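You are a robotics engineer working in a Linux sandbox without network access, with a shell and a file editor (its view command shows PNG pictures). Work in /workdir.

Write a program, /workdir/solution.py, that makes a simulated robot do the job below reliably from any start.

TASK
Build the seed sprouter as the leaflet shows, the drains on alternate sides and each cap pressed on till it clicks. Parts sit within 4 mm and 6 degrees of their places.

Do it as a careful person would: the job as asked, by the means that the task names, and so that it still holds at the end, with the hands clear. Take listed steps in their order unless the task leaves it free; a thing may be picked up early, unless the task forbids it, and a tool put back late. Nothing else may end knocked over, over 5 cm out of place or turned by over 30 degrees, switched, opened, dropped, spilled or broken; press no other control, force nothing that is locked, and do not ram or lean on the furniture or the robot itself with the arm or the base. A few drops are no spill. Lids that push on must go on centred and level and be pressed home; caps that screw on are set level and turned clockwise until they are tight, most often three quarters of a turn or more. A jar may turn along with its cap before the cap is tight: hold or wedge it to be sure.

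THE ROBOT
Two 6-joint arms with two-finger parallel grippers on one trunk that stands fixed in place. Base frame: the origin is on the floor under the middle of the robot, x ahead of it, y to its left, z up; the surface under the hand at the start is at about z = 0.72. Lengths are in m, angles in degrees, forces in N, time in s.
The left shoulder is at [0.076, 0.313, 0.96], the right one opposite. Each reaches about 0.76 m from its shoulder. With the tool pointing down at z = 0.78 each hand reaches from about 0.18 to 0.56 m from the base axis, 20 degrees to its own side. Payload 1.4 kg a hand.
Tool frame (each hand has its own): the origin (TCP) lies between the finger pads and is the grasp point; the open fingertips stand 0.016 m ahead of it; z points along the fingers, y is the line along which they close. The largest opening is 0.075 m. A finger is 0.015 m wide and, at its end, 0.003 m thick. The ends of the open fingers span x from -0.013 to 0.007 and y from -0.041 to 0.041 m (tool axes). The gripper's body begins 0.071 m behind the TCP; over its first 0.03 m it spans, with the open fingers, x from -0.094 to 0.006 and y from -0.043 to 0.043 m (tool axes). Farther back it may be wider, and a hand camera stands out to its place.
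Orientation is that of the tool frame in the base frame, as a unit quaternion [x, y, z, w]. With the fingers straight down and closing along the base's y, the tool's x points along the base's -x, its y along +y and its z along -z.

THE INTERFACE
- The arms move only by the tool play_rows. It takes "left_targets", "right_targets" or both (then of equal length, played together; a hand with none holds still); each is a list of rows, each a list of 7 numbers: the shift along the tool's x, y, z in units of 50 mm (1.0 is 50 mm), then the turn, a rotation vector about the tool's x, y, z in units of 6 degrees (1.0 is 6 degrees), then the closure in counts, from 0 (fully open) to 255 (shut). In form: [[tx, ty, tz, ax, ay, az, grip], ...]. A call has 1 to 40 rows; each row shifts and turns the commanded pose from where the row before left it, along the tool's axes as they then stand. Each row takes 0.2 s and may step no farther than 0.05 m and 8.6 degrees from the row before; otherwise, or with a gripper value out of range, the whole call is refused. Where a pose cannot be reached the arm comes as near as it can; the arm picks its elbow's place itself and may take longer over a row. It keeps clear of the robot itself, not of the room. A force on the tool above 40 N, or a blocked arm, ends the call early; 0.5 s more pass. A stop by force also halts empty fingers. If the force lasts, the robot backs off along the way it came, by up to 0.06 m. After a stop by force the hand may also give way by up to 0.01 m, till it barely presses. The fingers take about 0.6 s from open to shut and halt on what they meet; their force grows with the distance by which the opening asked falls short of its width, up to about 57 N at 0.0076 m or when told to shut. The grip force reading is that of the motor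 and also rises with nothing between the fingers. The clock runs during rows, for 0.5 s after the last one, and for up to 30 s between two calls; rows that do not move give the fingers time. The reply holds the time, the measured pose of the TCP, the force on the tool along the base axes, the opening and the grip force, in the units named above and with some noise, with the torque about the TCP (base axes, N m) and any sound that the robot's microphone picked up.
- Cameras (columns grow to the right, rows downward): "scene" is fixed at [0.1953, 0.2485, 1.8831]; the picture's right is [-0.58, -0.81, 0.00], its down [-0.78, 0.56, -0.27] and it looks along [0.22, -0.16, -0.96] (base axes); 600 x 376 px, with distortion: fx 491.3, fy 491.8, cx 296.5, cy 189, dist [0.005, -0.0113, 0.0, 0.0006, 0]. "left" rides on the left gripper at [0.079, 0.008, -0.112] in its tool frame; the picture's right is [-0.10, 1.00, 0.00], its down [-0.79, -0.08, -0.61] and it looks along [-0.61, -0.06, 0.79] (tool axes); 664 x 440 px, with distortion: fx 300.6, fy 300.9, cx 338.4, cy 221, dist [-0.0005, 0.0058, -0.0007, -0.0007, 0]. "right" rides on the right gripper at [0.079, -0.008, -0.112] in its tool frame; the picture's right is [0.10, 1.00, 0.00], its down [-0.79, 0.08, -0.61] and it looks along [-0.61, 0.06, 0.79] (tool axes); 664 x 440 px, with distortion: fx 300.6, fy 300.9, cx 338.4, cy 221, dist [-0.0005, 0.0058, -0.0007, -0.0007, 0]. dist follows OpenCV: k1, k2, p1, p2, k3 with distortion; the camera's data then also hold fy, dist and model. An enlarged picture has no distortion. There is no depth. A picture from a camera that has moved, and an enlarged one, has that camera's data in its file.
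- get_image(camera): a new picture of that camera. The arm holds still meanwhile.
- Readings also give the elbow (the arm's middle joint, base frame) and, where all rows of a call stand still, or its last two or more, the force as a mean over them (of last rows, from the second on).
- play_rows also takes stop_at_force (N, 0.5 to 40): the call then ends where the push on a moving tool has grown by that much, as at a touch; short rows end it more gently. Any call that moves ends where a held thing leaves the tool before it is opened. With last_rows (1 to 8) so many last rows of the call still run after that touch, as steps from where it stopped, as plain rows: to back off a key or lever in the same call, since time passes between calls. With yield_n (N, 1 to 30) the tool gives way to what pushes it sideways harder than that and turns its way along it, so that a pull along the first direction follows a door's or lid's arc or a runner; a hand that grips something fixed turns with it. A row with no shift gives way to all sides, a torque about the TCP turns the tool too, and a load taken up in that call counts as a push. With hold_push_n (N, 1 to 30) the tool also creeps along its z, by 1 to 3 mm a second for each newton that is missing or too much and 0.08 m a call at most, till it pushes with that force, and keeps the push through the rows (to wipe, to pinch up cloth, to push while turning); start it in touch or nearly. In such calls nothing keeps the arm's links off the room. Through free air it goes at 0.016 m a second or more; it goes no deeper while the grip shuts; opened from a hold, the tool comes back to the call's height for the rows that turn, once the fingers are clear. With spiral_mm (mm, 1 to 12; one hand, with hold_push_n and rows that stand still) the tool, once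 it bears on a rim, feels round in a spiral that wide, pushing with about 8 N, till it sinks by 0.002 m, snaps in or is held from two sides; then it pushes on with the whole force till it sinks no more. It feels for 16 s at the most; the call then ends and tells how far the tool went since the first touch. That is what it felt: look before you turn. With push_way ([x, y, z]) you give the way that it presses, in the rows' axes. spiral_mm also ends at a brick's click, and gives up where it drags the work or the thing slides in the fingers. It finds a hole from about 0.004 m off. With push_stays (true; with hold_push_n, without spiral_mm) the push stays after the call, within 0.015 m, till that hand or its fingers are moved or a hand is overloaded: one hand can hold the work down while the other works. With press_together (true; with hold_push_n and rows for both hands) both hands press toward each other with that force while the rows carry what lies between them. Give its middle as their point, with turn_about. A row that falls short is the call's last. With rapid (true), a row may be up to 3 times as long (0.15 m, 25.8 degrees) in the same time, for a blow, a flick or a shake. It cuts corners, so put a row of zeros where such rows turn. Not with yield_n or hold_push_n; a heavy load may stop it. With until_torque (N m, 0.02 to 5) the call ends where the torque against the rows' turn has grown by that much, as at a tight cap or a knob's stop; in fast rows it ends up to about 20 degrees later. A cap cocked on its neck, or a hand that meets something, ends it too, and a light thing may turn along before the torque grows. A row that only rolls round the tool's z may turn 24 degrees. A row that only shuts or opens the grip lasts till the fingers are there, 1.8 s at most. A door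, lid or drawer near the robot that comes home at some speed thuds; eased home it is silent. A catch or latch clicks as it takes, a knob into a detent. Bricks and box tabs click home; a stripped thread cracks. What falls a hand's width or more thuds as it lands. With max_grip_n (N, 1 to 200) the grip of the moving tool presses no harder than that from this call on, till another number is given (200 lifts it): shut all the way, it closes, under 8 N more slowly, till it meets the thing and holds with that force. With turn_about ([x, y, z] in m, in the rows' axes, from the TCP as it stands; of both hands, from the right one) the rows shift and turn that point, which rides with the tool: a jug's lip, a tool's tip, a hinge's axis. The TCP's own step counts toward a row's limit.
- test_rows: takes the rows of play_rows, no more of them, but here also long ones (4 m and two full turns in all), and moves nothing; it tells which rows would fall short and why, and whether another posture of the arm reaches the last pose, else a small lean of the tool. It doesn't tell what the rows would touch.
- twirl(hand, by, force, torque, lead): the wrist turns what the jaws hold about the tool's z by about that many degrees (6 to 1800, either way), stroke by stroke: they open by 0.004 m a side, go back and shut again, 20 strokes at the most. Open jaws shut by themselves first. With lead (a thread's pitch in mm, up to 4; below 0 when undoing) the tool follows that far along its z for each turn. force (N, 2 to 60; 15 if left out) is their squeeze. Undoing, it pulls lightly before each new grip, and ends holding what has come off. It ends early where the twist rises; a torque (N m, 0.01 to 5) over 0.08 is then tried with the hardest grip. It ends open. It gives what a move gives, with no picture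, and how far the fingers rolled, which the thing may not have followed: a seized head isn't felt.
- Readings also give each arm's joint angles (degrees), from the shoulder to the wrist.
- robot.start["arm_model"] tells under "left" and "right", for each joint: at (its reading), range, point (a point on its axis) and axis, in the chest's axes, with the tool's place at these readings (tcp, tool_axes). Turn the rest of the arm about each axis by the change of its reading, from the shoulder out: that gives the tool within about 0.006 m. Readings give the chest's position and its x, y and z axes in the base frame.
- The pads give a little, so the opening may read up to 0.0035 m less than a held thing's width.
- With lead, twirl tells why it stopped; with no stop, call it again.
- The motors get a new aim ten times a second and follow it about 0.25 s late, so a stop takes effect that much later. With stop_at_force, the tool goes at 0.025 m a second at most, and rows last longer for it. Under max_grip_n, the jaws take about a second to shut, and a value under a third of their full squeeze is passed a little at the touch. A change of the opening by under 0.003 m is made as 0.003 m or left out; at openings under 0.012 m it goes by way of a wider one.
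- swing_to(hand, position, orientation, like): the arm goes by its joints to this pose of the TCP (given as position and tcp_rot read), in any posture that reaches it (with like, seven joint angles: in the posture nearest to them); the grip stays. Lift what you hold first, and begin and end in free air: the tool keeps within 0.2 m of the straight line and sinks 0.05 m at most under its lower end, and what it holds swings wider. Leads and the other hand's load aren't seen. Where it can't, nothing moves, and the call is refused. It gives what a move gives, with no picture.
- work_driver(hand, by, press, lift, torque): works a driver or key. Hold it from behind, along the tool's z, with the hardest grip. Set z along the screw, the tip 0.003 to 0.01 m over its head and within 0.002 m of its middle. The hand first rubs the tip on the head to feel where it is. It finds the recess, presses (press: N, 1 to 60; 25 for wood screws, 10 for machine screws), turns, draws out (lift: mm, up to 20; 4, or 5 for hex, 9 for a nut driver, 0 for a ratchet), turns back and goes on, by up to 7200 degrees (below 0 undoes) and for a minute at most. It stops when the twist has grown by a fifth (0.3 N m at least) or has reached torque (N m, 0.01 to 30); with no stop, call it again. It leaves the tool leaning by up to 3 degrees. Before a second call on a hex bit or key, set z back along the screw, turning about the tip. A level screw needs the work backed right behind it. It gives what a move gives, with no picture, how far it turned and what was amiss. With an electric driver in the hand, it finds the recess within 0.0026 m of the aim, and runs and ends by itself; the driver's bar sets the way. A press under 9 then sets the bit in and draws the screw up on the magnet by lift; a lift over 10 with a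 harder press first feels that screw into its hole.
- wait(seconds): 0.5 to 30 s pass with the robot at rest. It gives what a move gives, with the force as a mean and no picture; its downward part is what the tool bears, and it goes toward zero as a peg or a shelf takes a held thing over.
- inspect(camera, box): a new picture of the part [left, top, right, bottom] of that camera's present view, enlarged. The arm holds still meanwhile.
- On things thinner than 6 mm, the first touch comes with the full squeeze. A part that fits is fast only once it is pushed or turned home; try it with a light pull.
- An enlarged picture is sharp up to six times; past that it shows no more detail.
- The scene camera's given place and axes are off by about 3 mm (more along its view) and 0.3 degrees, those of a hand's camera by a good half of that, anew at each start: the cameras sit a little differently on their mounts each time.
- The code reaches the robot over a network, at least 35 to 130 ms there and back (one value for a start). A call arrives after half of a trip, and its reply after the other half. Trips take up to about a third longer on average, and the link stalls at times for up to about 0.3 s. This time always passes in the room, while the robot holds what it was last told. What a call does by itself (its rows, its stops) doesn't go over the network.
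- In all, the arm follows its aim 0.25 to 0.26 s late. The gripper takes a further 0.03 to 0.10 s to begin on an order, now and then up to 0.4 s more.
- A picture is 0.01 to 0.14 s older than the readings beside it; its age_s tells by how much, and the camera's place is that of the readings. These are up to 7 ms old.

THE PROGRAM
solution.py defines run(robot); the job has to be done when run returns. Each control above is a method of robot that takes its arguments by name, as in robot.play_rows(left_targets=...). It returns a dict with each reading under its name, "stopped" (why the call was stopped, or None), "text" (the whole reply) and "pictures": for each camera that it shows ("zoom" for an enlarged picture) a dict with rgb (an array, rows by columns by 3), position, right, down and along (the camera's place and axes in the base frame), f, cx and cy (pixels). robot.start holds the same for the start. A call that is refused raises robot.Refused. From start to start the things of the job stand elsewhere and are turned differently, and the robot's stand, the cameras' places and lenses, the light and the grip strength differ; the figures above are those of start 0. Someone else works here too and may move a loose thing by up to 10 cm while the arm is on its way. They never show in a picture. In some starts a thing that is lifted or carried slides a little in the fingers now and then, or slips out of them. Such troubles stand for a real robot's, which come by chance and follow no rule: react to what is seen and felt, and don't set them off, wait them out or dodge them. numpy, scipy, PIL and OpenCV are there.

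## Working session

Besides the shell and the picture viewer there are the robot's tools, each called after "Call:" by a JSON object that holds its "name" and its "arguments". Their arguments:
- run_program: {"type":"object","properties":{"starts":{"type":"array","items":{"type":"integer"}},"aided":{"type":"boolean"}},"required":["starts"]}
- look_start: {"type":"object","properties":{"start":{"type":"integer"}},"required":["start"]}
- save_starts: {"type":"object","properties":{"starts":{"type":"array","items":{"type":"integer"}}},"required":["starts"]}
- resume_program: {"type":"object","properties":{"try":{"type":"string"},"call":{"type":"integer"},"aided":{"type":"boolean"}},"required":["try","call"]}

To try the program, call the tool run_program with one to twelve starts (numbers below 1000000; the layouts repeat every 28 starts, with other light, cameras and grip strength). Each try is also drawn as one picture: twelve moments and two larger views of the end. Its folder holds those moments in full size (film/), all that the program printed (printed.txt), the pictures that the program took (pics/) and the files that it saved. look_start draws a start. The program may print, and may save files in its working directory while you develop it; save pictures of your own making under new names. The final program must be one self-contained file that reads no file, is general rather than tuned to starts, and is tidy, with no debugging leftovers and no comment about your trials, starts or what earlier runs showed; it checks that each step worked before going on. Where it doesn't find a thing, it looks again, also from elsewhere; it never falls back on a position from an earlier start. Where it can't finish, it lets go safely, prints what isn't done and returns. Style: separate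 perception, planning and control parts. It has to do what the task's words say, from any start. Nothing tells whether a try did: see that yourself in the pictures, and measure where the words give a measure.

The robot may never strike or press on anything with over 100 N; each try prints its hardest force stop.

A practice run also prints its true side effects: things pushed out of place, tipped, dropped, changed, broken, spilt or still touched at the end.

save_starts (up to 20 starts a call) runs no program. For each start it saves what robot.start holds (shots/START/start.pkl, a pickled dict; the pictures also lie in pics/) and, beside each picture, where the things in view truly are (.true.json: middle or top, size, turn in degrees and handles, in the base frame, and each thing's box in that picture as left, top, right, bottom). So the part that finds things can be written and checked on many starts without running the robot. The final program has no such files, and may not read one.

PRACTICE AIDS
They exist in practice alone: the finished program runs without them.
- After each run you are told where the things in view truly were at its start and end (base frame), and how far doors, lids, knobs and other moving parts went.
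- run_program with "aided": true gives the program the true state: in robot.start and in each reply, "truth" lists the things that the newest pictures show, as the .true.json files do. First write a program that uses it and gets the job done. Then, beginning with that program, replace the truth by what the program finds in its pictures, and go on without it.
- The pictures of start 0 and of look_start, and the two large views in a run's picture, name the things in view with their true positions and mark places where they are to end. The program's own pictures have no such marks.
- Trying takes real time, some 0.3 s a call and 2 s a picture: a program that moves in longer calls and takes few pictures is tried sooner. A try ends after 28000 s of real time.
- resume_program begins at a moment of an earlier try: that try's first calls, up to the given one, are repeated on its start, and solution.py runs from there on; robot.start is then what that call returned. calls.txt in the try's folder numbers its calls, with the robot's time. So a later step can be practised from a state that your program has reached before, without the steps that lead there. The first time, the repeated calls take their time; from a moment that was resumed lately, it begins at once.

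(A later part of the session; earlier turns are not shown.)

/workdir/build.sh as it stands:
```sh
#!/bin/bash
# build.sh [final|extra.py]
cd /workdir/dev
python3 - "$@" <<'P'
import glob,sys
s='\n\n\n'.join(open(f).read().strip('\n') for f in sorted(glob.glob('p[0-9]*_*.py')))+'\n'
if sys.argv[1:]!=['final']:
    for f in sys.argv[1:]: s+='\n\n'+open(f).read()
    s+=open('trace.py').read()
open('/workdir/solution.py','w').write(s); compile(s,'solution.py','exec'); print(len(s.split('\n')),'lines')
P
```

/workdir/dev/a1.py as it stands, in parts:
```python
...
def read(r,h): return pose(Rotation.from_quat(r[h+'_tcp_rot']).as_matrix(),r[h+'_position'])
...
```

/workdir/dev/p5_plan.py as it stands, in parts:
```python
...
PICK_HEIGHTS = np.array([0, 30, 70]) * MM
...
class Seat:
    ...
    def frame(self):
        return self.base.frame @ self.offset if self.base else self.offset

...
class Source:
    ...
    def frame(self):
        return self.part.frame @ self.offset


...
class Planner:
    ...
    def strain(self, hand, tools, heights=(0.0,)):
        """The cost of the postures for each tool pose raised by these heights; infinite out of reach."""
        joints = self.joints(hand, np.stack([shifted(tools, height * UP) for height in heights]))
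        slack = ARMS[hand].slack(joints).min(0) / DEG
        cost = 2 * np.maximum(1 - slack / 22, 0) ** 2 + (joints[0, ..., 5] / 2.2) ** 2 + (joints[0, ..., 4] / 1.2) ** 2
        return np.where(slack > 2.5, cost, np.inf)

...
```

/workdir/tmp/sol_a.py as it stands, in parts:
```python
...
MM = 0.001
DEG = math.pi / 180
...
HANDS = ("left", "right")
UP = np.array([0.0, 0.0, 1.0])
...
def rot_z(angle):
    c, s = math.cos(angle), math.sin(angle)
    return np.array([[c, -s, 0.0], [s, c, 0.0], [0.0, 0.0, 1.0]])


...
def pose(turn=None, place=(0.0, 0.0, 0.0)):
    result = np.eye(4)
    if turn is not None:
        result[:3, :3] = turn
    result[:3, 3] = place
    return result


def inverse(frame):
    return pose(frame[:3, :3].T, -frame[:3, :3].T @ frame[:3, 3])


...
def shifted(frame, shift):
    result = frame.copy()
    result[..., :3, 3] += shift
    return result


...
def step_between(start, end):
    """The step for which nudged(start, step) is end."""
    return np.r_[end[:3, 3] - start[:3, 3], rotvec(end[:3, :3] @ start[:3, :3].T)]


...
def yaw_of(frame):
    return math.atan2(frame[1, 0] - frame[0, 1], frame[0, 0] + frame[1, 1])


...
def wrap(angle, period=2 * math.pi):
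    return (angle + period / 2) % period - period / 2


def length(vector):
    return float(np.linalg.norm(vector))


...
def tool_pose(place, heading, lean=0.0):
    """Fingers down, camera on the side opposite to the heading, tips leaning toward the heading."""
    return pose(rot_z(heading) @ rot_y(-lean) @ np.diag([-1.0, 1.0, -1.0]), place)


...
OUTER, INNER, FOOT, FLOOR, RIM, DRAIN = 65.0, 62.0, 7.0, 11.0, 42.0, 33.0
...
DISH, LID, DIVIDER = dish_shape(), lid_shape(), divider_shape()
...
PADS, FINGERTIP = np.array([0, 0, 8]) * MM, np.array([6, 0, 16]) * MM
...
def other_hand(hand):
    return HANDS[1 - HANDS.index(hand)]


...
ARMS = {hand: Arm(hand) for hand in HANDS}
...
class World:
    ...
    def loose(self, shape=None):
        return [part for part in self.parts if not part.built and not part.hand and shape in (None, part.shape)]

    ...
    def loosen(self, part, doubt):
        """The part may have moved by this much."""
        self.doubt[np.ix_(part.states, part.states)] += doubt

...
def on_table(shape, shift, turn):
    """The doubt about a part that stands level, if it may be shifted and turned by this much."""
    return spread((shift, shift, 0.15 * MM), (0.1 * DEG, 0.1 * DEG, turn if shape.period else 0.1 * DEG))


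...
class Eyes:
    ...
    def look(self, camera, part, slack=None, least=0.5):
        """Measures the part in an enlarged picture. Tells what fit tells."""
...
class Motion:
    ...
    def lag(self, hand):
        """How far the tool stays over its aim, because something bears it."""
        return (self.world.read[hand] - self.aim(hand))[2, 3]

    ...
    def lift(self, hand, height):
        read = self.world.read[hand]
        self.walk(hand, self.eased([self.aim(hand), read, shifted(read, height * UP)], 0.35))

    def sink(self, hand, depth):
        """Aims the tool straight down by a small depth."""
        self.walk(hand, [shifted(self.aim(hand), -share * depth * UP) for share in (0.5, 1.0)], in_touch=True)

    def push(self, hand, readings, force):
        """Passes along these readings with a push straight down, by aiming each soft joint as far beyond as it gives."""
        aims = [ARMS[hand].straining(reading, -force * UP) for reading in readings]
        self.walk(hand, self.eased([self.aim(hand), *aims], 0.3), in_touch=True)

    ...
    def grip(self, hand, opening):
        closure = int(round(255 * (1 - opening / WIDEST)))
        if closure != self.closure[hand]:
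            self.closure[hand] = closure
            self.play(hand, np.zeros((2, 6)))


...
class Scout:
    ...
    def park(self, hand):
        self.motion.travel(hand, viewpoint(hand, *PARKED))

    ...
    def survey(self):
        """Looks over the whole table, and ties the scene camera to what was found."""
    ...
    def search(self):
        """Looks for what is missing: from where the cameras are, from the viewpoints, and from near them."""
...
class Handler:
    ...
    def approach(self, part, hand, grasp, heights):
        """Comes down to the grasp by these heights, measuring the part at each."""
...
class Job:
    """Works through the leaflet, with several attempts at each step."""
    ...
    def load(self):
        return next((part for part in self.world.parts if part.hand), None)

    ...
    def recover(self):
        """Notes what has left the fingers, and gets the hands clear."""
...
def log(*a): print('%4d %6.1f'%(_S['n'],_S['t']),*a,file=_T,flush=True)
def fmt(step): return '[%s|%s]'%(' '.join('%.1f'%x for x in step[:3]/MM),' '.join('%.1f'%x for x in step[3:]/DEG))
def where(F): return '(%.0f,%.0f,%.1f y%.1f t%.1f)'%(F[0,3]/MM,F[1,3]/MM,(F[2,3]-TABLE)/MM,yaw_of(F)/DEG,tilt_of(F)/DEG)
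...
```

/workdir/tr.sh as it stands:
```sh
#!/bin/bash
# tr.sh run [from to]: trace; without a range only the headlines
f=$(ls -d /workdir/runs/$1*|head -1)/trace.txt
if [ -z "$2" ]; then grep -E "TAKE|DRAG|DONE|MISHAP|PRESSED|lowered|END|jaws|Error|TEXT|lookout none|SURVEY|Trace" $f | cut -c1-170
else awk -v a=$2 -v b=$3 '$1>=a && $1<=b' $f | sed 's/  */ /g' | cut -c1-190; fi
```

```bash
cd /workdir; cat dev/p7_job.py
```

```text
# Poses to look from: swing toward the arm's own side, distance from its axis, height and lean.
VIEWPOINTS = {"left": ((-42, 0.25, 1.0, 3), (-12, 0.23, 1.01, 0), (22, 0.22, 1.01, 0), (14, 0.40, 1.0, 15), (-12, 0.42, 1.0, 15),
                       (-35, 0.42, 1.0, 15)),
              "right": ((-5, 0.23, 1.01, 0), (-40, 0.25, 1.0, 3), (-28, 0.42, 1.0, 15), (0, 0.42, 1.0, 15))}
PARKED = (10, 0.23, 0.99, 10)
KIT = [DISH, SEED_TRAY, SEED_TRAY, SEED_TRAY, WATER_TRAY, LID, holder_shape(HOLDER_SLOTS), VENT_CAP] + [SIPHON_CAP] * 4


def viewpoint(hand, swing, distance, z, lean):
    heading = ARMS[hand].side * swing * DEG
    return tool_pose(np.r_[ARMS[hand].base[:2] + distance * rot_z(heading)[:2, 0], z], heading, lean * DEG)


class Scout:
    """Moves the cameras about to find the kit's parts, and to find them again when they are gone."""

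    def __init__(self, world, eyes, planner, motion):
        self.world, self.eyes, self.planner, self.motion = world, eyes, planner, motion
        self.missing = list(KIT)
        self.last_loss = np.array([0.5, 0.0, TABLE])
        self.dice = np.random.default_rng(0)

    def park(self, hand):
        self.motion.travel(hand, viewpoint(hand, *PARKED))

    def scan(self, camera):
        count = len(self.world.parts)
        self.eyes.scan(camera, self.missing)
        for part in self.world.parts[count:]:
            self.missing.remove(part.shape)
        self.planner.mark_ground()

    def scan_from(self, hand, view):
        try:
            self.park(other_hand(hand))
            self.motion.grip(hand, 0.0)
            self.motion.travel(hand, viewpoint(hand, *view))
        except Mishap as mishap:
            print(mishap)
        self.scan(hand)

    def survey(self):
        """Looks over the whole table, and ties the scene camera to what was found."""
        for hand in HANDS:
            self.motion.grip(hand, 0.0)
        for hand in HANDS:
            for view in VIEWPOINTS[hand]:
                self.scan_from(hand, view)
        self.park("right")
        for part in self.world.parts:
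            if part.shape in (DISH, *TRAYS):
                self.eyes.look("scene", part)

    def search(self):
        """Looks for what is missing: from where the cameras are, from the viewpoints, and from near them."""
        def remoteness(choice):
            camera = self.world.lens[choice[0]].moved(viewpoint(choice[0], *choice[1]) @ self.world.mount(choice[0]))
            return length(camera.project(self.last_loss) - camera.centre) + 1000 * length(camera.eye - self.last_loss)

        for camera in HANDS + ("scene",):
            if self.missing:
                self.scan(camera)
        choices = sorted(((hand, view) for hand in HANDS for view in VIEWPOINTS[hand] if not self.world.held(hand)), key=remoteness)
        choices += [(hand, view + self.dice.uniform(-1, 1, 4) * (14, 0.04, 0.0, 6)) for hand, view in choices]
        for hand, view in choices:
            if self.missing:
                self.scan_from(hand, view)
        if self.missing:
            self.scan("scene")

    def forget(self, part):
        self.last_loss = self.world.frame(part)[:3, 3]
        self.world.parts.remove(part)
        self.missing.append(part.shape)

    def check_around(self, hand, place, without):
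        """Makes sure that the loose parts near a place, where the hand is about to go down, are still where they were."""
        for part in self.world.loose():
            if part is not without and length((part.frame[:3, 3] - place)[:2]) < 0.17 + part.shape.size[1] / 2:
                there = None
                for camera in (hand, "scene", other_hand(hand)):
                    if not there and self.eyes.in_view(camera, part):
                        there = bool(self.eyes.look(camera, part, nudge(part)))
                if there is False:
                    self.forget(part)
                    raise Mishap(f"the {part.shape.name} has been moved")


class Handler:
    """Takes, drags, sets down and fits single parts, and checks each move in pictures."""

    def __init__(self, world, eyes, planner, motion, scout):
        self.world, self.eyes, self.planner, self.motion, self.scout = world, eyes, planner, motion, scout
        self.wary = True

    def approach(self, part, hand, grasp, heights):
        """Comes down to the grasp by these heights, measuring the part at each."""
        def above(height):
            return shifted(part.frame @ grasp, height * UP)

        self.motion.travel(hand, above(heights[0]))
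        for height in heights:
            within = 1.5 * MM + 0.07 * height
            for _ in range(3):
                self.motion.settle(hand, above(height), within)
                if self.eyes.look(hand, part, nudge(part), 0.62 if height == heights[0] else 0.5) is False:
                    self.scout.forget(part)
                    raise Mishap(f"the {part.shape.name} is not where it was")
                if size_of(step_between(self.world.tool(hand), above(height))) < within:
                    break
            if height == heights[0] and self.wary:
                self.scout.check_around(hand, above(0.0)[:3, 3], part)

    def take(self, source, carry):
        """Takes the part that the source offers, and gives it."""
        world, motion, hand, grasps = self.world, self.motion, carry.hand, grasps_of(source.shape)
        self.scout.park(other_hand(hand))
        motion.grip(hand, grasps.approach)
        self.approach(source.part, hand, source.offset @ carry.grasp, PICK_HEIGHTS[::-1])
        motion.grip(hand, 0.0)
        if not self.holds(hand, source.shape):
            motion.grip(hand, grasps.approach)
            raise Mishap(f"the fingers missed the {source.shape.name}")
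        part = source.part
        if source.rest:
            part.shape, part = source.rest, world.add(source.shape, source.frame, spread(MM, DEG))
        world.pinch(part, hand, carry.grasp)
        motion.lift(hand, PICK_HEIGHTS[-1])
        self.check_hold(part)
        return part

    def drag(self, part, carry):
        """Draws the part over the table with the tips of the shut fingers."""
        motion, hand = self.motion, carry.hand
        self.scout.park(other_hand(hand))
        motion.grip(hand, 0.0)
        self.approach(part, hand, carry.grasp, (PICK_HEIGHTS[-1], 25 * MM, 6 * MM))
        for _ in range(7):
            if motion.lag(hand) < 1.5 * MM:
                motion.sink(hand, 2.5 * MM)
        start = self.world.read[hand]
        motion.push(hand, [start], 5.0)
        motion.push(hand, [shifted(start, share * (carry.seat.frame - part.frame)[:3, 3]) for share in np.linspace(0, 1.1, 6)], 5.0)
        motion.lift(hand, PICK_HEIGHTS[-1])
        self.scout.forget(part)

    def holds(self, hand, shape):
        opening = self.world.opening[hand]
        return opening > 0.8 * MM and abs(opening - grasps_of(shape).width) < 3.6 * MM

    def see_held(self, camera, part):
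        """Measures a held part, which may have slid a little or far. Tells what a look tells."""
        if not self.holds(part.hand, part.shape):
            raise Mishap(f"the {part.shape.name} slipped out")
        seen = self.eyes.look(camera, part, slide(part))
        return self.eyes.look(camera, part, slide(part, 2.5)) if seen is False else seen

    def check_hold(self, part):
        return self.see_held(part.hand, part)

    def miss(self, part, seat, height=0.0):
        """The step from this height over the seat to where the part is."""
        step = step_between(shifted(seat.frame, height * UP), self.world.frame(part))
        step[5] *= bool(part.shape.period)
        return step

    def proud(self, part, seat):
        """How far the highest corner of the part stands over where it should be."""
        return (apply(self.world.frame(part), part.shape.corners) - apply(seat.frame, part.shape.corners))[:, 2].max()

    def bring(self, part, seat, height, within):
        self.motion.settle(part.hand, shifted(seat.frame, height * UP) @ inverse(part.frame), within)

    def lower(self, part, seat):
        """Lowers the part till something bears it."""
        for _ in range(10):
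            left = self.miss(part, seat)[2]
            if left < -5 * MM or self.motion.lag(part.hand) > (1.2 * MM if left < 2 * MM else 5 * MM):
                break
            self.motion.sink(part.hand, min(7 * MM, max(left + 0.5 * MM, 2 * MM)))

    def press(self, hand):
        """Presses straight down, harder and harder, till a click is heard or the push is as hard as a cap can need."""
        line = self.world.read[hand]
        for force in np.arange(6.0, 35.0, 3.5):
            line = shifted(line, (self.world.read[hand] - line)[2, 3] * UP)
            if not self.motion.clicked and self.world.force[hand][2] < 31:
                self.motion.push(hand, [line], force)
        self.motion.push(hand, [line], 0.0)

    def let_go(self, part, seat):
        hand = part.hand
        self.world.hand_over(part, None)
        self.motion.grip(hand, grasps_of(part.shape).release)
        self.world.loosen(part, spread(MM, DEG))
        self.motion.lift(hand, seat.heights[-1])

    def set_down(self, part, seat):
        hand = part.hand
        self.scout.park(other_hand(hand))
        self.motion.travel(hand, shifted(seat.frame, seat.entry * UP) @ inverse(part.frame))
        self.check_hold(part)
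        if self.wary:
            self.scout.check_around(hand, seat.frame[:3, 3], part)
        self.bring(part, seat, seat.gates[0], 1.5 * MM)
        self.lower(part, seat)
        self.let_go(part, seat)
        self.world.reset(part, levelled(part.frame, TABLE), nudge(part))
        if self.eyes.look(hand, part) is False:
            self.scout.forget(part)

    def post_watcher(self, part, seat):
        """Sets the free hand where its camera sees the seat. Gives the camera that is to watch."""
        watcher = other_hand(part.hand)
        lookout = self.planner.lookout(watcher, part, seat)
        if lookout is None:
            self.scout.park(watcher)
            return "scene"
        self.motion.grip(watcher, 0.0)
        self.motion.travel(watcher, lookout)
        return watcher

    def align(self, part, seat, watcher):
        """Leads the part down to the seat's last gate, measuring it against the base at each stop."""
        stops = [(seat.entry, 5 * MM), (seat.gates[0] + 10 * MM, 2 * MM)] + [(gate, 0.7 * MM) for gate in seat.gates]
        for height, within in stops:
            for _ in range(4):
                self.bring(part, seat, height, 0.7 * within)
                self.eyes.look(part.hand, seat.base, nudge(seat.base))
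                if self.see_held(watcher, part) is False and watcher in HANDS:
                    self.world.loosen(part, slide(part))
                    raise Mishap(f"the {part.shape.name} is not seen in the fingers as expected")
                miss = size_of(self.miss(part, seat, height), part.shape.size[1] / 2)
                if miss < within:
                    break
            if miss > within + MM:
                raise Mishap(f"the {part.shape.name} does not line up")

    def install(self, part, seat):
        """Fits the held part onto its seat, and checks that it sits there."""
        motion, eyes, hand, base = self.motion, self.eyes, part.hand, seat.base
        watcher = self.post_watcher(part, seat)
        if eyes.look(watcher, base, nudge(base)) is False and watcher in HANDS:
            raise Mishap(f"the {base.shape.name} is not where it was")
        motion.travel(hand, shifted(seat.frame, seat.entry * UP) @ inverse(part.frame))
        self.check_hold(part)
        self.align(part, seat, watcher)
        motion.clicked = False
        self.lower(part, seat)
        eyes.look(hand, base, nudge(base))
        self.see_held(watcher, part)
        if self.proud(part, seat) > 4 * MM and not motion.clicked:
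            motion.lift(hand, seat.gates[0])
            self.world.loosen(part, slide(part, 0.4))
            raise Mishap(f"the {part.shape.name} does not go in")
        if part.shape in CAPS:
            self.press(hand)
        self.let_go(part, seat)
        for camera in (watcher, hand):
            eyes.look(camera, base, nudge(base))
        if part.shape in CAPS and motion.clicked:
            self.world.reset(part, seat.frame, spread(0.5 * MM, 0.5 * DEG))
        else:
            self.check_seating(part, seat, (watcher, hand))

    def check_seating(self, part, seat, cameras):
        for slack in (spread(2 * MM, 2 * DEG), spread(7 * MM, 7 * DEG)):
            if any([self.eyes.look(camera, part, slack) for camera in cameras]):
                break
        else:
            self.scout.forget(part)
            raise Mishap(f"the {part.shape.name} is not on its seat")
        if part.shape in CAPS:
            raise Mishap(f"the {part.shape.name} has not clicked")
        miss = self.miss(part, seat)
        if length(miss[:2]) > 2.8 * MM or self.proud(part, seat) > 3 * MM or length(miss[3:]) > 4.5 * DEG:
            raise Mishap(f"the {part.shape.name} does not sit right")


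# The leaflet's steps: the part, and for a tray the side of its drain (degrees from straight ahead).
LEAFLET = [(SEED_TRAY, -90), (DIVIDER, None), (SIPHON_CAP, None), (SEED_TRAY, 90), (DIVIDER, None), (SIPHON_CAP, None),
           (SEED_TRAY, -90), (DIVIDER, None), (SIPHON_CAP, None), (WATER_TRAY, 90), (SIPHON_CAP, None),
           (LID, None), (VENT_CAP, None)]


class Job:
    """Works through the leaflet, with several attempts at each step."""

    ATTEMPTS = 9

    def __init__(self, robot):
        self.world = World(robot.start)
        self.eyes, self.planner = Eyes(robot, self.world), Planner(self.world)
        self.motion = Motion(robot, self.world, self.planner)
        self.scout = Scout(self.world, self.eyes, self.planner, self.motion)
        self.handler = Handler(self.world, self.eyes, self.planner, self.motion, self.scout)
        self.stack = []

    def load(self):
        return next((part for part in self.world.parts if part.hand), None)

    def top(self):
        """The part that the next one goes on."""
        if not self.stack and not self.world.loose(DISH):
            raise Mishap("the dish is not found")
        return (self.stack or self.world.loose(DISH))[-1]

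    def clear_way(self, part):
        """Brings the part nearer, if it is out of reach or would be once the sprouter has grown."""
        later = [(TOWER, levelled(self.top().frame, TABLE))]
        if part.shape in (DISH, DIVIDER) or part.shape.colour == "wood" or self.planner.within_reach(part.shape, part.frame, later):
            return
        carry = self.planner.rescue(part, later)
        if carry:
            self.handler.set_down(self.handler.take(Source(part), carry), carry.seat)
        elif part.shape is LID and (carry := self.planner.drag(part, later)):
            self.handler.drag(part, carry)
            self.scout.search()

    def attempt(self, shape, side):
        """Brings a step of the leaflet nearer to its end. Tells whether it is done."""
        self.scout.search()
        if not self.load():
            for part in self.world.loose():
                if part in self.world.parts:
                    self.clear_way(part)
        part, seat = self.load(), seat_on(self.top(), shape, side)
        if not part:
            source, carry = self.planner.fetch(shape, seat)
            if not carry:
                raise Mishap(f"no {shape.name} is within reach")
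            part, seat = self.handler.take(source, carry), carry.seat
        seat = self.planner.placing(part, [seat]) if part.shape is shape else None
        if seat and seat.base:
            self.handler.install(part, seat)
            seat.base.built = part.built = True
            self.stack += [part] * (shape in (LID, *TRAYS))
            return True
        self.put_away(part, seat)
        return False

    def put_away(self, part, seat=None):
        """Sets the held part down on the table."""
        seat = seat or self.planner.placing(part, self.planner.rests(part.shape, self.world.frame(part)[:3, 3], self.world.bodies([part])))
        if not seat:
            raise Mishap(f"there is no free place for the {part.shape.name}")
        self.handler.set_down(part, seat)

    def recover(self):
        """Notes what has left the fingers, and gets the hands clear."""
        for hand in HANDS:
            part = self.world.held(hand)
            if part and not self.handler.holds(hand, part.shape):
                self.scout.forget(part)
            if self.planner.clearance(hand) < 15 * MM:
                self.motion.lift(hand, 55 * MM)

    def persist(self, action, attempts):
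        """Repeats an action, recovering from mishaps, till it tells that it is done. Tells whether it did."""
        troubled = False
        for count in range(attempts):
            self.handler.wary = count < attempts // 2
            try:
                if troubled:
                    self.recover()
                troubled = False
                if action():
                    return True
            except Mishap as mishap:
                print(mishap)
                troubled = True
        return False

    def finish(self):
        """Sets down what is still held, and takes both hands away."""
        if self.load():
            self.put_away(self.load())
        for hand in HANDS:
            self.scout.park(hand)
        return True

    def run(self):
        self.persist(lambda: self.scout.survey() or True, 2)
        for index, (shape, side) in enumerate(LEAFLET):
            if not self.persist(lambda: self.attempt(shape, side), self.ATTEMPTS):
                print("Not done:", ", ".join(shape.name for shape, _ in LEAFLET[index:]))
                break
        else:
            print("The sprouter is built.")
        self.persist(lambda: self.recover() or self.finish(), 3)


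def run(robot):
    Job(robot).run()
```

```bash
cd /workdir; ls runs | tail -20; cat dev/lib.py; cat dev/show.py; cat dev/sub.py
```

```text
008_start1
008_start3
008_start6
009_start1
009_start2
010_start2
011_start0
011_start1
011_start2
011_start3
012_start0
012_start3
013_start0
013_start3
014_start1
014_start13
014_start2
014_start3
014_start5
014_start8
import glob as _g
for _f in sorted(_g.glob('/workdir/dev/p[0-9]*_*.py'))+['/workdir/dev/dbg.py','/workdir/dev/fits.py']:
    exec(compile(open(_f).read(),_f,'exec'))
from lib import *
# show.py run scale cols n n n..
R=records(sys.argv[1]); ims=[]
for n in sys.argv[4:]:
    k=int(n.split(':')[1]) if ':' in n else 0
    r=[r for r in R if r.n==int(n.split(':')[0])][k]; p=picture_of(r)
    ims.append(label(overlay(p,[(r.shape,r.frame)],float(sys.argv[2]),r.others),'%s %s'%(n,r.cam)))
montage(ims,'/workdir/tmp/a.png',int(sys.argv[3]))
def sub(f,pairs):
    s=open(f).read()
    for a,b in pairs:
        assert a in s,(f,a)
        s=s.replace(a,b)
    open(f,'w').write(s)
def between(f,a,b,new):
    s=open(f).read(); i=s.index(a); j=s.index(b,i+1) if b else len(s)
    open(f,'w').write(s[:i]+new+s[j:])
```

```bash
cd /workdir; ./tr.sh 014_start5 | head -20; ./tr.sh 014_start5 60 82; ls runs/014_start5 runs/014_start5/film; ls runs/014_start5/pics | sed -n 1,60p | tr '\n' ' '
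```

```text
  59   47.6 SURVEY missing [] errors ['[-8.9 -1.0 -3.7|-0.9 2.0 -1.0]', '[-8.6 1.2 -5.0|1.5 4.1 -1.1]']
  59   47.6 DRAG lid (785,-198,-0.0 y69.1 t0.0) right lean 50 cost 1.5 to (735,-205,-0.0 y69.1 t0.0)
  78   69.2 TAKE seed tray (444,260,-0.0 y-88.6 t0.0) left lean 0 cost 1.0 
 112  107.0   lowered [0.4 -0.3 -0.6|-0.0 -0.0 0.2] lag 2.3
 120  110.7 DONE seed tray rel [0.1 0.0 -0.4|0.0 0.0 0.1] at (462,102,38.6 y-89.9 t0.0)
 120  110.7 DRAG lid (783,-197,-0.0 y69.2 t0.0) right lean 50 cost 1.7 to (734,-204,-0.0 y69.2 t0.0)
 139  133.7 TAKE divider (424,-305,8.0 y85.9 t0.0) right lean 38 cost 2.5 
 188  190.9   lowered [-0.3 -0.3 -2.0|-0.1 -0.2 -0.1] lag 2.1
 196  194.4 DONE divider rel [0.3 0.3 -0.5|-0.3 -0.0 -0.1] at (461,104,49.4 y89.9 t0.3)
 196  194.4 DRAG lid (782,-198,-0.0 y69.0 t0.0) right lean 50 cost 1.4 to (732,-205,-0.0 y69.0 t0.0)
 222  224.6 TAKE siphon cap (457,436,0.0 y0.0 t0.0) left lean 0 cost 1.6 
 257  267.2   lowered [0.4 0.4 0.8|0.1 -0.0 0.0] lag 2.4
 262  270.4    TEXT heard: snap
 263  271.6   PRESSED clicked True
 267  274.8 DONE siphon cap rel [0.0 0.0 0.0|0.0 0.0 0.0] at (461,69,50.4 y-105.2 t0.1)
 267  274.8 DRAG lid (782,-203,-0.0 y68.8 t0.0) right lean 50 cost 1.5 to (732,-210,-0.0 y68.8 t0.0)
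 284  298.4 TAKE seed tray (331,449,0.0 y97.0 t0.0) left lean 10 cost 1.1 
 312  333.7   lowered [0.4 -0.9 -0.6|0.0 -0.0 0.1] lag 2.3
 320  337.0 DONE seed tray rel [0.4 -0.9 -0.7|-0.0 0.0 -0.1] at (461,101,73.7 y89.8 t0.1)
 320  337.0 DRAG lid (782,-199,-0.0 y69.0 t0.0) right lean 50 cost 1.6 to (732,-206,-0.0 y69.0 t0.0)
 60 52.9 play r 18 d=466.1 g255 (738.5 -208.3 113.4) F [-7.7, -1.8, 0.7] o=0.0 
 61 52.9 fit r x2.1 lid n88 m0.97 0.57 r0.00 [-1.5 3.6 3.1|0.2 -0.4 0.1] sd [5.9 5.7 6.2|1.2 1.2 1.2]
 62 54.9 play r 6 d=7.0 g255 (735.1 -203.4 109.9) F [-2.8, -0.1, 0.1] o=0.0 
 63 54.9 fit r x2.2 lid n93 m0.97 0.57 r0.00 [0.1 -0.3 0.8|0.1 -0.1 -0.1] sd [1.2 1.1 1.1|0.5 0.5 0.5]
 64 57.2 play r 8 d=42.4 g255 (737.0 -202.3 69.1) F [-8.3, -1.3, 2.1] o=0.0 
 65 57.2 fit r x2.1 lid n94 m0.97 0.58 r0.00 [-1.2 0.6 -0.9|0.1 -0.1 -0.0] sd [1.8 1.8 1.7|0.6 0.6 0.6]
 66 59.1 play r 6 d=21.8 g255 (735.7 -201.9 48.5) F [-1.8, -0.3, 1.8] o=0.0 
 67 59.1 fit r x2.1 lid n94 m0.96 0.65 r0.00 [-0.3 -1.1 -0.2|0.0 -0.0 -0.1] sd [1.5 1.3 1.3|0.5 0.5 0.5]
 68 60.3 play r 2 d=2.5 g255 (735.6 -201.3 45.1) F [-5.8, -1.5, 0.9] o=0.0 
 69 61.3 play r 2 d=2.5 g255 (735.6 -201.9 42.6) F [-5.7, -0.1, 2.0] o=0.0 
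 70 62.3 play r 2 d=2.5 g255 (737.5 -201.3 42.2) F [-5.3, -0.3, 2.1] o=0.0 
 71 63.3 play r 2 d=2.5 g255 (738.4 -201.2 42.3) F [1.3, -0.3, 1.7] o=0.0 
 72 64.7 play r 4 d=22.9 g255 (738.7 -200.9 40.7) F [-1.6, 0.4, 5.5] o=0.0 
 72 64.7 pushed 5.0 F [-1.6 0.4 5.5] drift [0.3 0.3 -1.6|0.3 -0.1 0.0]
 73 66.6 play r 7 d=54.4 g255 (678.7 -210.1 31.3) F [6.1, 0.3, -0.2] o=0.0 
 73 66.6 pushed 5.0 F [ 6.1 0.3 -0.2] drift [-5.9 -0.9 -11.0|0.0 1.8 -0.1]
 74 69.2 play r 10 d=79.7 g255 (678.4 -210.8 96.6) F [1.0, 0.6, -1.1] o=0.0 
 75 69.2 fit l x1.0 lid n101 m0.96 0.77 r0.00 [4.4 -4.0 -3.9|0.1 0.0 -2.8] sd [23.8 21.0 14.2|1.1 1.1 3.0]
 76 69.2 fit l x6.1 lid n101 m0.97 0.60 r0.00 [1.7 -2.0 -1.5|0.2 0.2 -0.0] sd [15.3 13.4 9.2|1.0 1.0 2.2]
 76 69.2 ADD lid (784,-196,0.0 y69.2 t0.0)
 77 69.2 fit l x2.9 seed tray n176 m0.96 0.76 r0.91 [0.3 -0.3 0.0|-0.1 -0.0 -0.0] sd [4.2 3.7 3.1|0.4 0.4 1.1]
 78 69.2 fit l x4.1 seed tray n176 m0.93 0.77 r0.89 [-0.1 0.0 0.2|0.0 0.0 0.1] sd [1.3 0.9 0.7|0.3 0.3 0.4]
 78 69.2 TAKE seed tray (444,260,-0.0 y-88.6 t0.0) left lean 0 cost 1.0 
 79 74.6 play r 16 d=426.5 g255 (296.7 -343.6 276.4) F [1.2, 0.9, 1.3] o=0.0 
 80 75.8 play l 2 d=0.0 g194 (293.3 341.7 274.8) F [-2.2, 0.4, -1.5] o=17.9 
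 81 78.2 play l 9 d=233.6 g194 (454.4 324.0 110.7) F [1.4, -0.8, 0.5] o=17.9 
 82 78.2 fit l x1.7 seed tray n163 m0.92 0.76 r0.84 [-2.3 -1.6 -0.1|0.1 0.1 -0.3] sd [4.1 3.7 3.5|1.1 1.0 1.1]
runs/014_start5:
calls.txt
film
film.png
fits.bin
pics
plays.bin
printed.txt
solution.py
trace.txt

runs/014_start5/film:
00_0s.png
01_53s.png
02_100s.png
03_180s.png
04_275s.png
05_426s.png
06_607s.png
07_702s.png
08_832s.png
09_1022s.png
10_1144s.png
11_1255s.png
000_left.json 000_left.png 000_right.json 000_right.png 000_scene.json 000_scene.png 006_left.json 006_left.png 007_zoom.json 007_zoom.png 008_zoom.json 008_zoom.png 009_zoom.json 009_zoom.png 012_left.json 012_left.png 013_zoom.json 013_zoom.png 014_zoom.json 014_zoom.png 015_zoom.json 015_zoom.png 016_zoom.json 016_zoom.png 017_zoom.json 017_zoom.png 018_zoom.json 018_zoom.png 020_left.json 020_left.png 021_zoom.json 021_zoom.png 023_zoom.json 023_zoom.png 024_zoom.json 024_zoom.png 026_left.json 026_left.png 027_zoom.json 027_zoom.png 028_zoom.json 028_zoom.png 031_left.json 031_left.png 032_zoom.json 032_zoom.png 033_zoom.json 033_zoom.png 035_left.json 035_left.png 036_zoom.json 036_zoom.png 037_zoom.json 037_zoom.png 038_zoom.json 038_zoom.png 042_right.json 042_right.png 043_zoom.json 043_zoom.png 
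```

```bash
cd /workdir; cat > dev/x_drag.py <<'E'
def _xrun(self):
    w,m,H,P=self.world,self.motion,self.handler,self.planner
    self.scout.survey()
    lid=w.loose(LID)[0]
    hand=min(HANDS,key=lambda h:length((lid.frame[:3,3]-ARMS[h].base)[:2]))
    self.scout.park(other_hand(hand))
    H.wary=False
    for lean,roll,force,op in ((0,0,3,0),(15,0,3,0),(30,0,3,0),(38,0,3,0),(45,0,2,0),(45,0,8,0),(50,0,3,20),(30,90,3,0),(40,90,3,0),(30,112,3,0),(40,60,3,0)):
        bearing=math.atan2(*(lid.frame[:3,3]-ARMS[hand].base)[1::-1])
        way=-rot_z(bearing)[:,0]
        corner=rot_z(yaw_of(lid.frame)+45*DEG+round(wrap(bearing+math.pi-yaw_of(lid.frame)-45*DEG)/(90*DEG))*90*DEG)[:,0]
        tip=FINGERTIP if roll==0 else np.array([1,0,16])*MM
        tool=tool_pose(lid.frame[:3,3]+62*MM*corner+(FLOOR+2*(roll>0))*MM*UP,bearing,lean*DEG)@pose(rot_z(roll*DEG))@pose(None,-tip)
        s=P.strain(hand,tool,PICK_HEIGHTS)
        if not np.isfinite(s): log('VARIANT skip',lean,roll); continue
        try:
            m.grip(hand,op*MM)
            H.approach(lid,hand,inverse(lid.frame)@tool,(70*MM,25*MM,6*MM))
            before=lid.frame.copy()
            for _ in range(7):
                if m.lag(hand)<1.5*MM: m.sink(hand,2.5*MM)
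            start=w.read[hand]
            m.push(hand,[start],force)
            for k in (1,2,3): m.push(hand,[shifted(start,k*6*MM*way)],force)
            m.lift(hand,50*MM)
            w.loosen(lid,on_table(LID,10*MM,6*DEG))
            self.eyes.look(hand,lid); self.eyes.look(hand,lid)
            log('VARIANT',lean,roll,force,op,'moved',fmt(step_between(before,lid.frame)),where(lid.frame))
        except Mishap as e:
            self.recover(); self.scout.search(); lid=w.loose(LID)[0]
Job.run=_xrun
E
./build.sh x_drag.py; python3 - <<'E'
import json,glob,numpy as np
for n in range(14):
    t=json.load(open(glob.glob(f'/workdir/shots/{n}/pics/*scene.true.json')[0] if glob.glob(f'/workdir/shots/{n}/pics/*scene.true.json') else glob.glob(f'/workdir/shots/{n}/*scene*.true.json')[0]))
    T=t if isinstance(t,list) else t.get('things',t)
    out=[]
    for o in T:
        nm=o['name']; p=o.get('middle') or o.get('top')
        if any(k in nm for k in('cap','lid','tray','holder','divider')):
            r=min(np.hypot(p[0]-.06,p[1]-s*.3) for s in(1,-1))
            if r>0.6: out.append('%s %.3f'%(nm[:22],r))
    print(n,out)
E
```

```text
2105 linesTraceback (most recent call last):
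  File "<stdin>", line 9, in <module>
  File "<stdin>", line 9, in <genexpr>
TypeError: 'NoneType' object is not subscriptable
```

Call:
{"name": "run_program", "arguments": {"starts": [5,0]}}

```text
start 5: the program ran to its end; ended at 165 s after 169 calls; force stops 0; side effects: none; picture: runs/015_start5/film.png
truly, at the start (base frame, m): green seed tray middle [0.453, 0.259, 0.741], turned -89.0 degrees; white tray divider middle [0.44, -0.227, 0.739], turned -94.0 degrees; green seed tray middle [0.341, 0.448, 0.741], turned 97.0 degrees; white tray divider middle [0.437, -0.267, 0.739], turned -94.0 degrees; green seed tray middle [0.333, 0.618, 0.741], turned -11.0 degrees; white tray divider middle [0.434, -0.307, 0.739], turned -94.0 degrees; blue water tray middle [0.432, -0.068, 0.741], turned -93.0 degrees; sprouter lid middle [0.793, -0.2, 0.74], turned -21.0 degrees; red siphon cap middle [0.694, 0.508, 0.73], turned 6.0 degrees; red siphon cap middle [0.465, 0.489, 0.73], turned 83.0 degrees; red siphon cap middle [0.467, 0.435, 0.73], turned 23.0 degrees; red siphon cap middle [0.685, 0.47, 0.73], turned -107.0 degrees; yellow vent cap middle [0.615, 0.177, 0.728], turned -56.0 degrees; white drip dish middle [0.472, 0.1, 0.743], turned -90.0 degrees; divider holder middle [0.437, -0.267, 0.728], turned -94.0 degrees
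truly, at the end (base frame, m): green seed tray middle [0.453, 0.259, 0.741], turned -89.0 degrees; white tray divider middle [0.44, -0.227, 0.739], turned -94.0 degrees; green seed tray middle [0.341, 0.448, 0.741], turned 97.0 degrees; white tray divider middle [0.437, -0.267, 0.739], turned -94.0 degrees; white tray divider middle [0.434, -0.307, 0.739], turned -94.0 degrees; blue water tray middle [0.432, -0.068, 0.741], turned -93.0 degrees; sprouter lid middle [0.761, -0.201, 0.74], turned -22.0 degrees; red siphon cap middle [0.694, 0.508, 0.73], turned 6.0 degrees; red siphon cap middle [0.465, 0.489, 0.73], turned 83.0 degrees; red siphon cap middle [0.467, 0.435, 0.73], turned 23.0 degrees; red siphon cap middle [0.685, 0.47, 0.73], turned -107.0 degrees; yellow vent cap middle [0.615, 0.177, 0.728], turned -56.0 degrees; feed hopper middle [0.567, -0.4, 0.741], turned -90.0 degrees; mortar middle [0.852, -0.38, 0.765], turned 90.0 degrees; divider holder middle [0.437, -0.267, 0.728], turned -94.0 degrees; froth sieve middle [0.447, -0.4, 0.734], turned -90.0 degrees

start 0: the program ran to its end; ended at 227 s after 248 calls; force stops 0; side effects: none; picture: runs/015_start0/film.png
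truly, at the start (base frame, m): green seed tray middle [0.468, 0.275, 0.741], turned -12.0 degrees; white tray divider middle [0.423, -0.263, 0.739], turned -109.0 degrees; green seed tray middle [0.606, 0.548, 0.741], turned 59.0 degrees; white tray divider middle [0.41, -0.301, 0.739], turned -109.0 degrees; green seed tray middle [0.263, 0.524, 0.741], turned 140.0 degrees; white tray divider middle [0.397, -0.339, 0.739], turned -109.0 degrees; blue water tray middle [0.39, -0.117, 0.741], turned -80.0 degrees; sprouter lid middle [0.588, -0.196, 0.74], turned -88.0 degrees; red siphon cap middle [0.305, 0.185, 0.73], turned 46.0 degrees; red siphon cap middle [0.559, 0.148, 0.73], turned 58.0 degrees; red siphon cap middle [0.49, 0.438, 0.73], turned 102.0 degrees; red siphon cap middle [0.558, 0.054, 0.73], turned -55.0 degrees; yellow vent cap middle [0.6, 0.269, 0.728], turned 163.0 degrees; white drip dish middle [0.422, 0.05, 0.743], turned -90.0 degrees; divider holder middle [0.41, -0.301, 0.728], turned -109.0 degrees; froth sieve middle [0.397, -0.45, 0.734], turned -90.0 degrees
truly, at the end (base frame, m): green seed tray middle [0.468, 0.275, 0.741], turned -12.0 degrees; white tray divider middle [0.414, -0.266, 0.739], turned -108.0 degrees; green seed tray middle [0.606, 0.548, 0.741], turned 59.0 degrees; white tray divider middle [0.401, -0.304, 0.739], turned -108.0 degrees; green seed tray middle [0.263, 0.524, 0.741], turned 140.0 degrees; white tray divider middle [0.393, -0.341, 0.739], turned -108.0 degrees; blue water tray middle [0.39, -0.117, 0.741], turned -80.0 degrees; sprouter lid middle [0.533, -0.21, 0.74], turned -92.0 degrees; red siphon cap middle [0.305, 0.185, 0.73], turned 46.0 degrees; red siphon cap middle [0.559, 0.148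, 0.73], turned 58.0 degrees; red siphon cap middle [0.558, 0.054, 0.73], turned -55.0 degrees; yellow vent cap middle [0.6, 0.269, 0.728], turned 163.0 degrees; divider holder middle [0.405, -0.303, 0.728], turned -108.0 degrees; feed hopper middle [0.517, -0.45, 0.741], turned -90.0 degrees; froth sieve middle [0.397, -0.45, 0.734], turned -90.0 degrees; white drip dish middle [0.422, 0.05, 0.743], turned -90.0 degrees
```

```bash
cd /workdir; grep -E "VARIANT|MISHAP" runs/015_start5/trace.txt runs/015_start0/trace.txt | cut -c1-150; ls shots/0 shots/0/pics; python3 -c "
import json,glob
f=sorted(glob.glob('/workdir/shots/0/**/*.true.json',recursive=True)); print(f); t=json.load(open(f[-1])); print(str(t)[:600])"
```

```text
runs/015_start5/trace.txt:  60   48.8 VARIANT skip 0 0
runs/015_start5/trace.txt:  60   48.8 VARIANT skip 15 0
runs/015_start5/trace.txt:  60   48.8 VARIANT skip 30 0
runs/015_start5/trace.txt:  60   48.8 VARIANT skip 38 0
runs/015_start5/trace.txt:  77   68.5 VARIANT 45 0 2 0 moved [-1.9 -4.3 0.0|-0.0 0.0 -0.3] (783,-202,0.0 y68.8 t0.0)
runs/015_start5/trace.txt:  95   86.7 VARIANT 45 0 8 0 moved [-0.6 0.2 0.0|-0.0 0.0 0.1] (783,-201,0.0 y69.0 t0.0)
runs/015_start5/trace.txt: 114  104.8 VARIANT 50 0 3 20 moved [-0.4 -2.2 0.0|-0.0 0.0 -0.2] (782,-202,0.1 y69.0 t0.1)
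runs/015_start5/trace.txt: 114  104.8 VARIANT skip 30 90
runs/015_start5/trace.txt: 136  130.6 VARIANT 40 90 3 0 moved [-12.2 -0.0 0.0|-0.0 -0.0 0.2] (769,-201,0.1 y69.3 t0.0)
runs/015_start5/trace.txt: 153  147.8 VARIANT 30 112 3 0 moved [-11.0 -0.7 0.0|0.0 -0.0 -0.8] (759,-201,0.0 y68.5 t0.1)
runs/015_start5/trace.txt: 169  165.0 VARIANT 40 60 3 0 moved [-12.0 0.5 0.0|-0.0 0.0 -0.2] (747,-200,0.1 y68.4 t0.0)
runs/015_start0/trace.txt:  78   55.1 VARIANT skip 0 0
runs/015_start0/trace.txt:  96   74.5 VARIANT 15 0 3 0 moved [-8.6 -2.1 0.0|-0.0 -0.0 -0.8] (570,-199,0.0 y1.4 t0.0)
runs/015_start0/trace.txt: 113   90.7 VARIANT 30 0 3 0 moved [-8.8 -4.0 0.0|-0.0 -0.0 -1.5] (560,-204,0.1 y-0.2 t0.0)
runs/015_start0/trace.txt: 129  106.1 VARIANT 38 0 3 0 moved [-10.9 -2.7 0.0|-0.0 -0.0 -1.2] (548,-207,0.1 y-1.4 t0.0)
runs/015_start0/trace.txt: 146  122.2 VARIANT 45 0 2 0 moved [-0.3 -1.3 0.0|-0.0 0.0 0.2] (547,-208,0.1 y-1.2 t0.0)
runs/015_start0/trace.txt: 162  138.1 VARIANT 45 0 8 0 moved [2.5 -1.0 0.0|-0.0 0.0 0.2] (549,-208,0.2 y-0.9 t0.0)
runs/015_start0/trace.txt: 179  154.5 VARIANT 50 0 3 20 moved [-0.2 -1.1 0.0|-0.0 0.0 -0.2] (548,-207,0.2 y-0.6 t0.1)
runs/015_start0/trace.txt: 199  176.9 VARIANT 30 90 3 0 moved [-10.5 -4.1 0.0|0.0 0.0 -0.6] (537,-211,0.3 y-0.8 t0.1)
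runs/015_start0/trace.txt: 217  194.9 VARIANT 40 90 3 0 moved [-6.1 -0.3 0.0|-0.0 0.0 -0.1] (529,-211,0.3 y-0.8 t0.2)
runs/015_start0/trace.txt: 232  209.6 VARIANT 30 112 3 0 moved [-2.2 -1.8 0.0|0.0 0.0 -0.4] (527,-213,0.3 y-1.3 t0.2)
runs/015_start0/trace.txt: 248  226.4 VARIANT 40 60 3 0 moved [-8.2 0.5 0.0|-0.0 -0.0 -0.6] (518,-213,0.3 y-2.0 t0.2)
shots/0:
pics
start.pkl

shots/0/pics:
000_left.json
000_left.png
000_left.true.json
000_right.json
000_right.png
000_right.true.json
000_scene.json
000_scene.png
000_scene.true.json
['/workdir/shots/0/pics/000_left.true.json', '/workdir/shots/0/pics/000_right.true.json', '/workdir/shots/0/pics/000_scene.true.json']
{'time_s': 0.0, 'things': [{'name': 'green seed tray', 'centre': [0.468, 0.275, 0.741], 'size': [0.13, 0.13, 0.042], 'yaw': -12.0, 'tilt': 0, 'foot_top_z': [0.72, 0.762], 'box': [184, 200, 257, 275]}, {'name': 'white tray divider', 'centre': [0.423, -0.263, 0.739], 'size': [0.003, 0.122, 0.022], 'yaw': -109.0, 'tilt': 0, 'foot_top_z': [0.728, 0.75]}, {'name': 'green seed tray', 'centre': [0.606, 0.548, 0.741], 'size': [0.13, 0.13, 0.042], 'yaw': 59.0, 'tilt': 0, 'foot_top_z': [0.72, 0.762], 'box': [56, 226, 121, 288]}, {'name': 'white tray divider', 'centre': [0.41, -0.301, 0.739], 'size': [0.
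```

```bash
cd /workdir
python3 - <<'E'
import json,glob,numpy as np
for n in range(14):
    T={}
    for f in glob.glob(f'/workdir/shots/{n}/pics/*.true.json'):
        for o in json.load(open(f))['things']: T[(o['name'],tuple(o.get('centre',[0]*3)))]=o
    out=[]
    for (nm,p),o in T.items():
        if any(k in nm for k in('cap','lid','seed tray','water tray','holder')):
            r=min(np.hypot(p[0]-.06,p[1]-s*.3) for s in(1,-1))
            if r>0.58: out.append('%s %.3f (%.2f,%.2f)'%(nm[-8:],r,p[0],p[1]))
    print(n,out)
E
```

```text
0 ['eed tray 0.600 (0.61,0.55)']
1 ['uter lid 0.642 (0.69,-0.20)', 'phon cap 0.627 (0.66,0.49)']
2 ['phon cap 0.593 (0.65,0.20)', 'vent cap 0.615 (0.67,0.37)']
3 ['eed tray 0.629 (0.64,0.06)', 'eed tray 0.602 (0.60,0.56)', 'phon cap 0.581 (0.63,0.42)', 'vent cap 0.585 (0.65,0.29)']
4 ['vent cap 0.580 (0.59,0.06)']
5 ['uter lid 0.740 (0.79,-0.20)', 'phon cap 0.667 (0.69,0.51)', 'phon cap 0.648 (0.69,0.47)']
6 ['uter lid 0.588 (0.58,-0.03)', 'phon cap 0.587 (0.57,0.59)', 'phon cap 0.653 (0.71,0.33)']
7 ['uter lid 0.682 (0.73,-0.19)', 'phon cap 0.608 (0.65,0.15)', 'vent cap 0.661 (0.71,0.42)']
8 ['phon cap 0.698 (0.76,0.29)']
9 ['phon cap 0.626 (0.62,-0.02)', 'vent cap 0.601 (0.65,0.39)']
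10 ['phon cap 0.605 (0.65,0.18)']
11 ['phon cap 0.603 (0.66,0.25)']
12 ['uter lid 0.618 (0.64,-0.10)', 'phon cap 0.615 (0.65,0.46)', 'phon cap 0.666 (0.70,0.49)', 'phon cap 0.627 (0.64,0.54)']
13 ['eed tray 0.697 (0.71,0.04)', 'uter lid 0.609 (0.65,-0.15)', 'phon cap 0.605 (0.65,0.44)']
```

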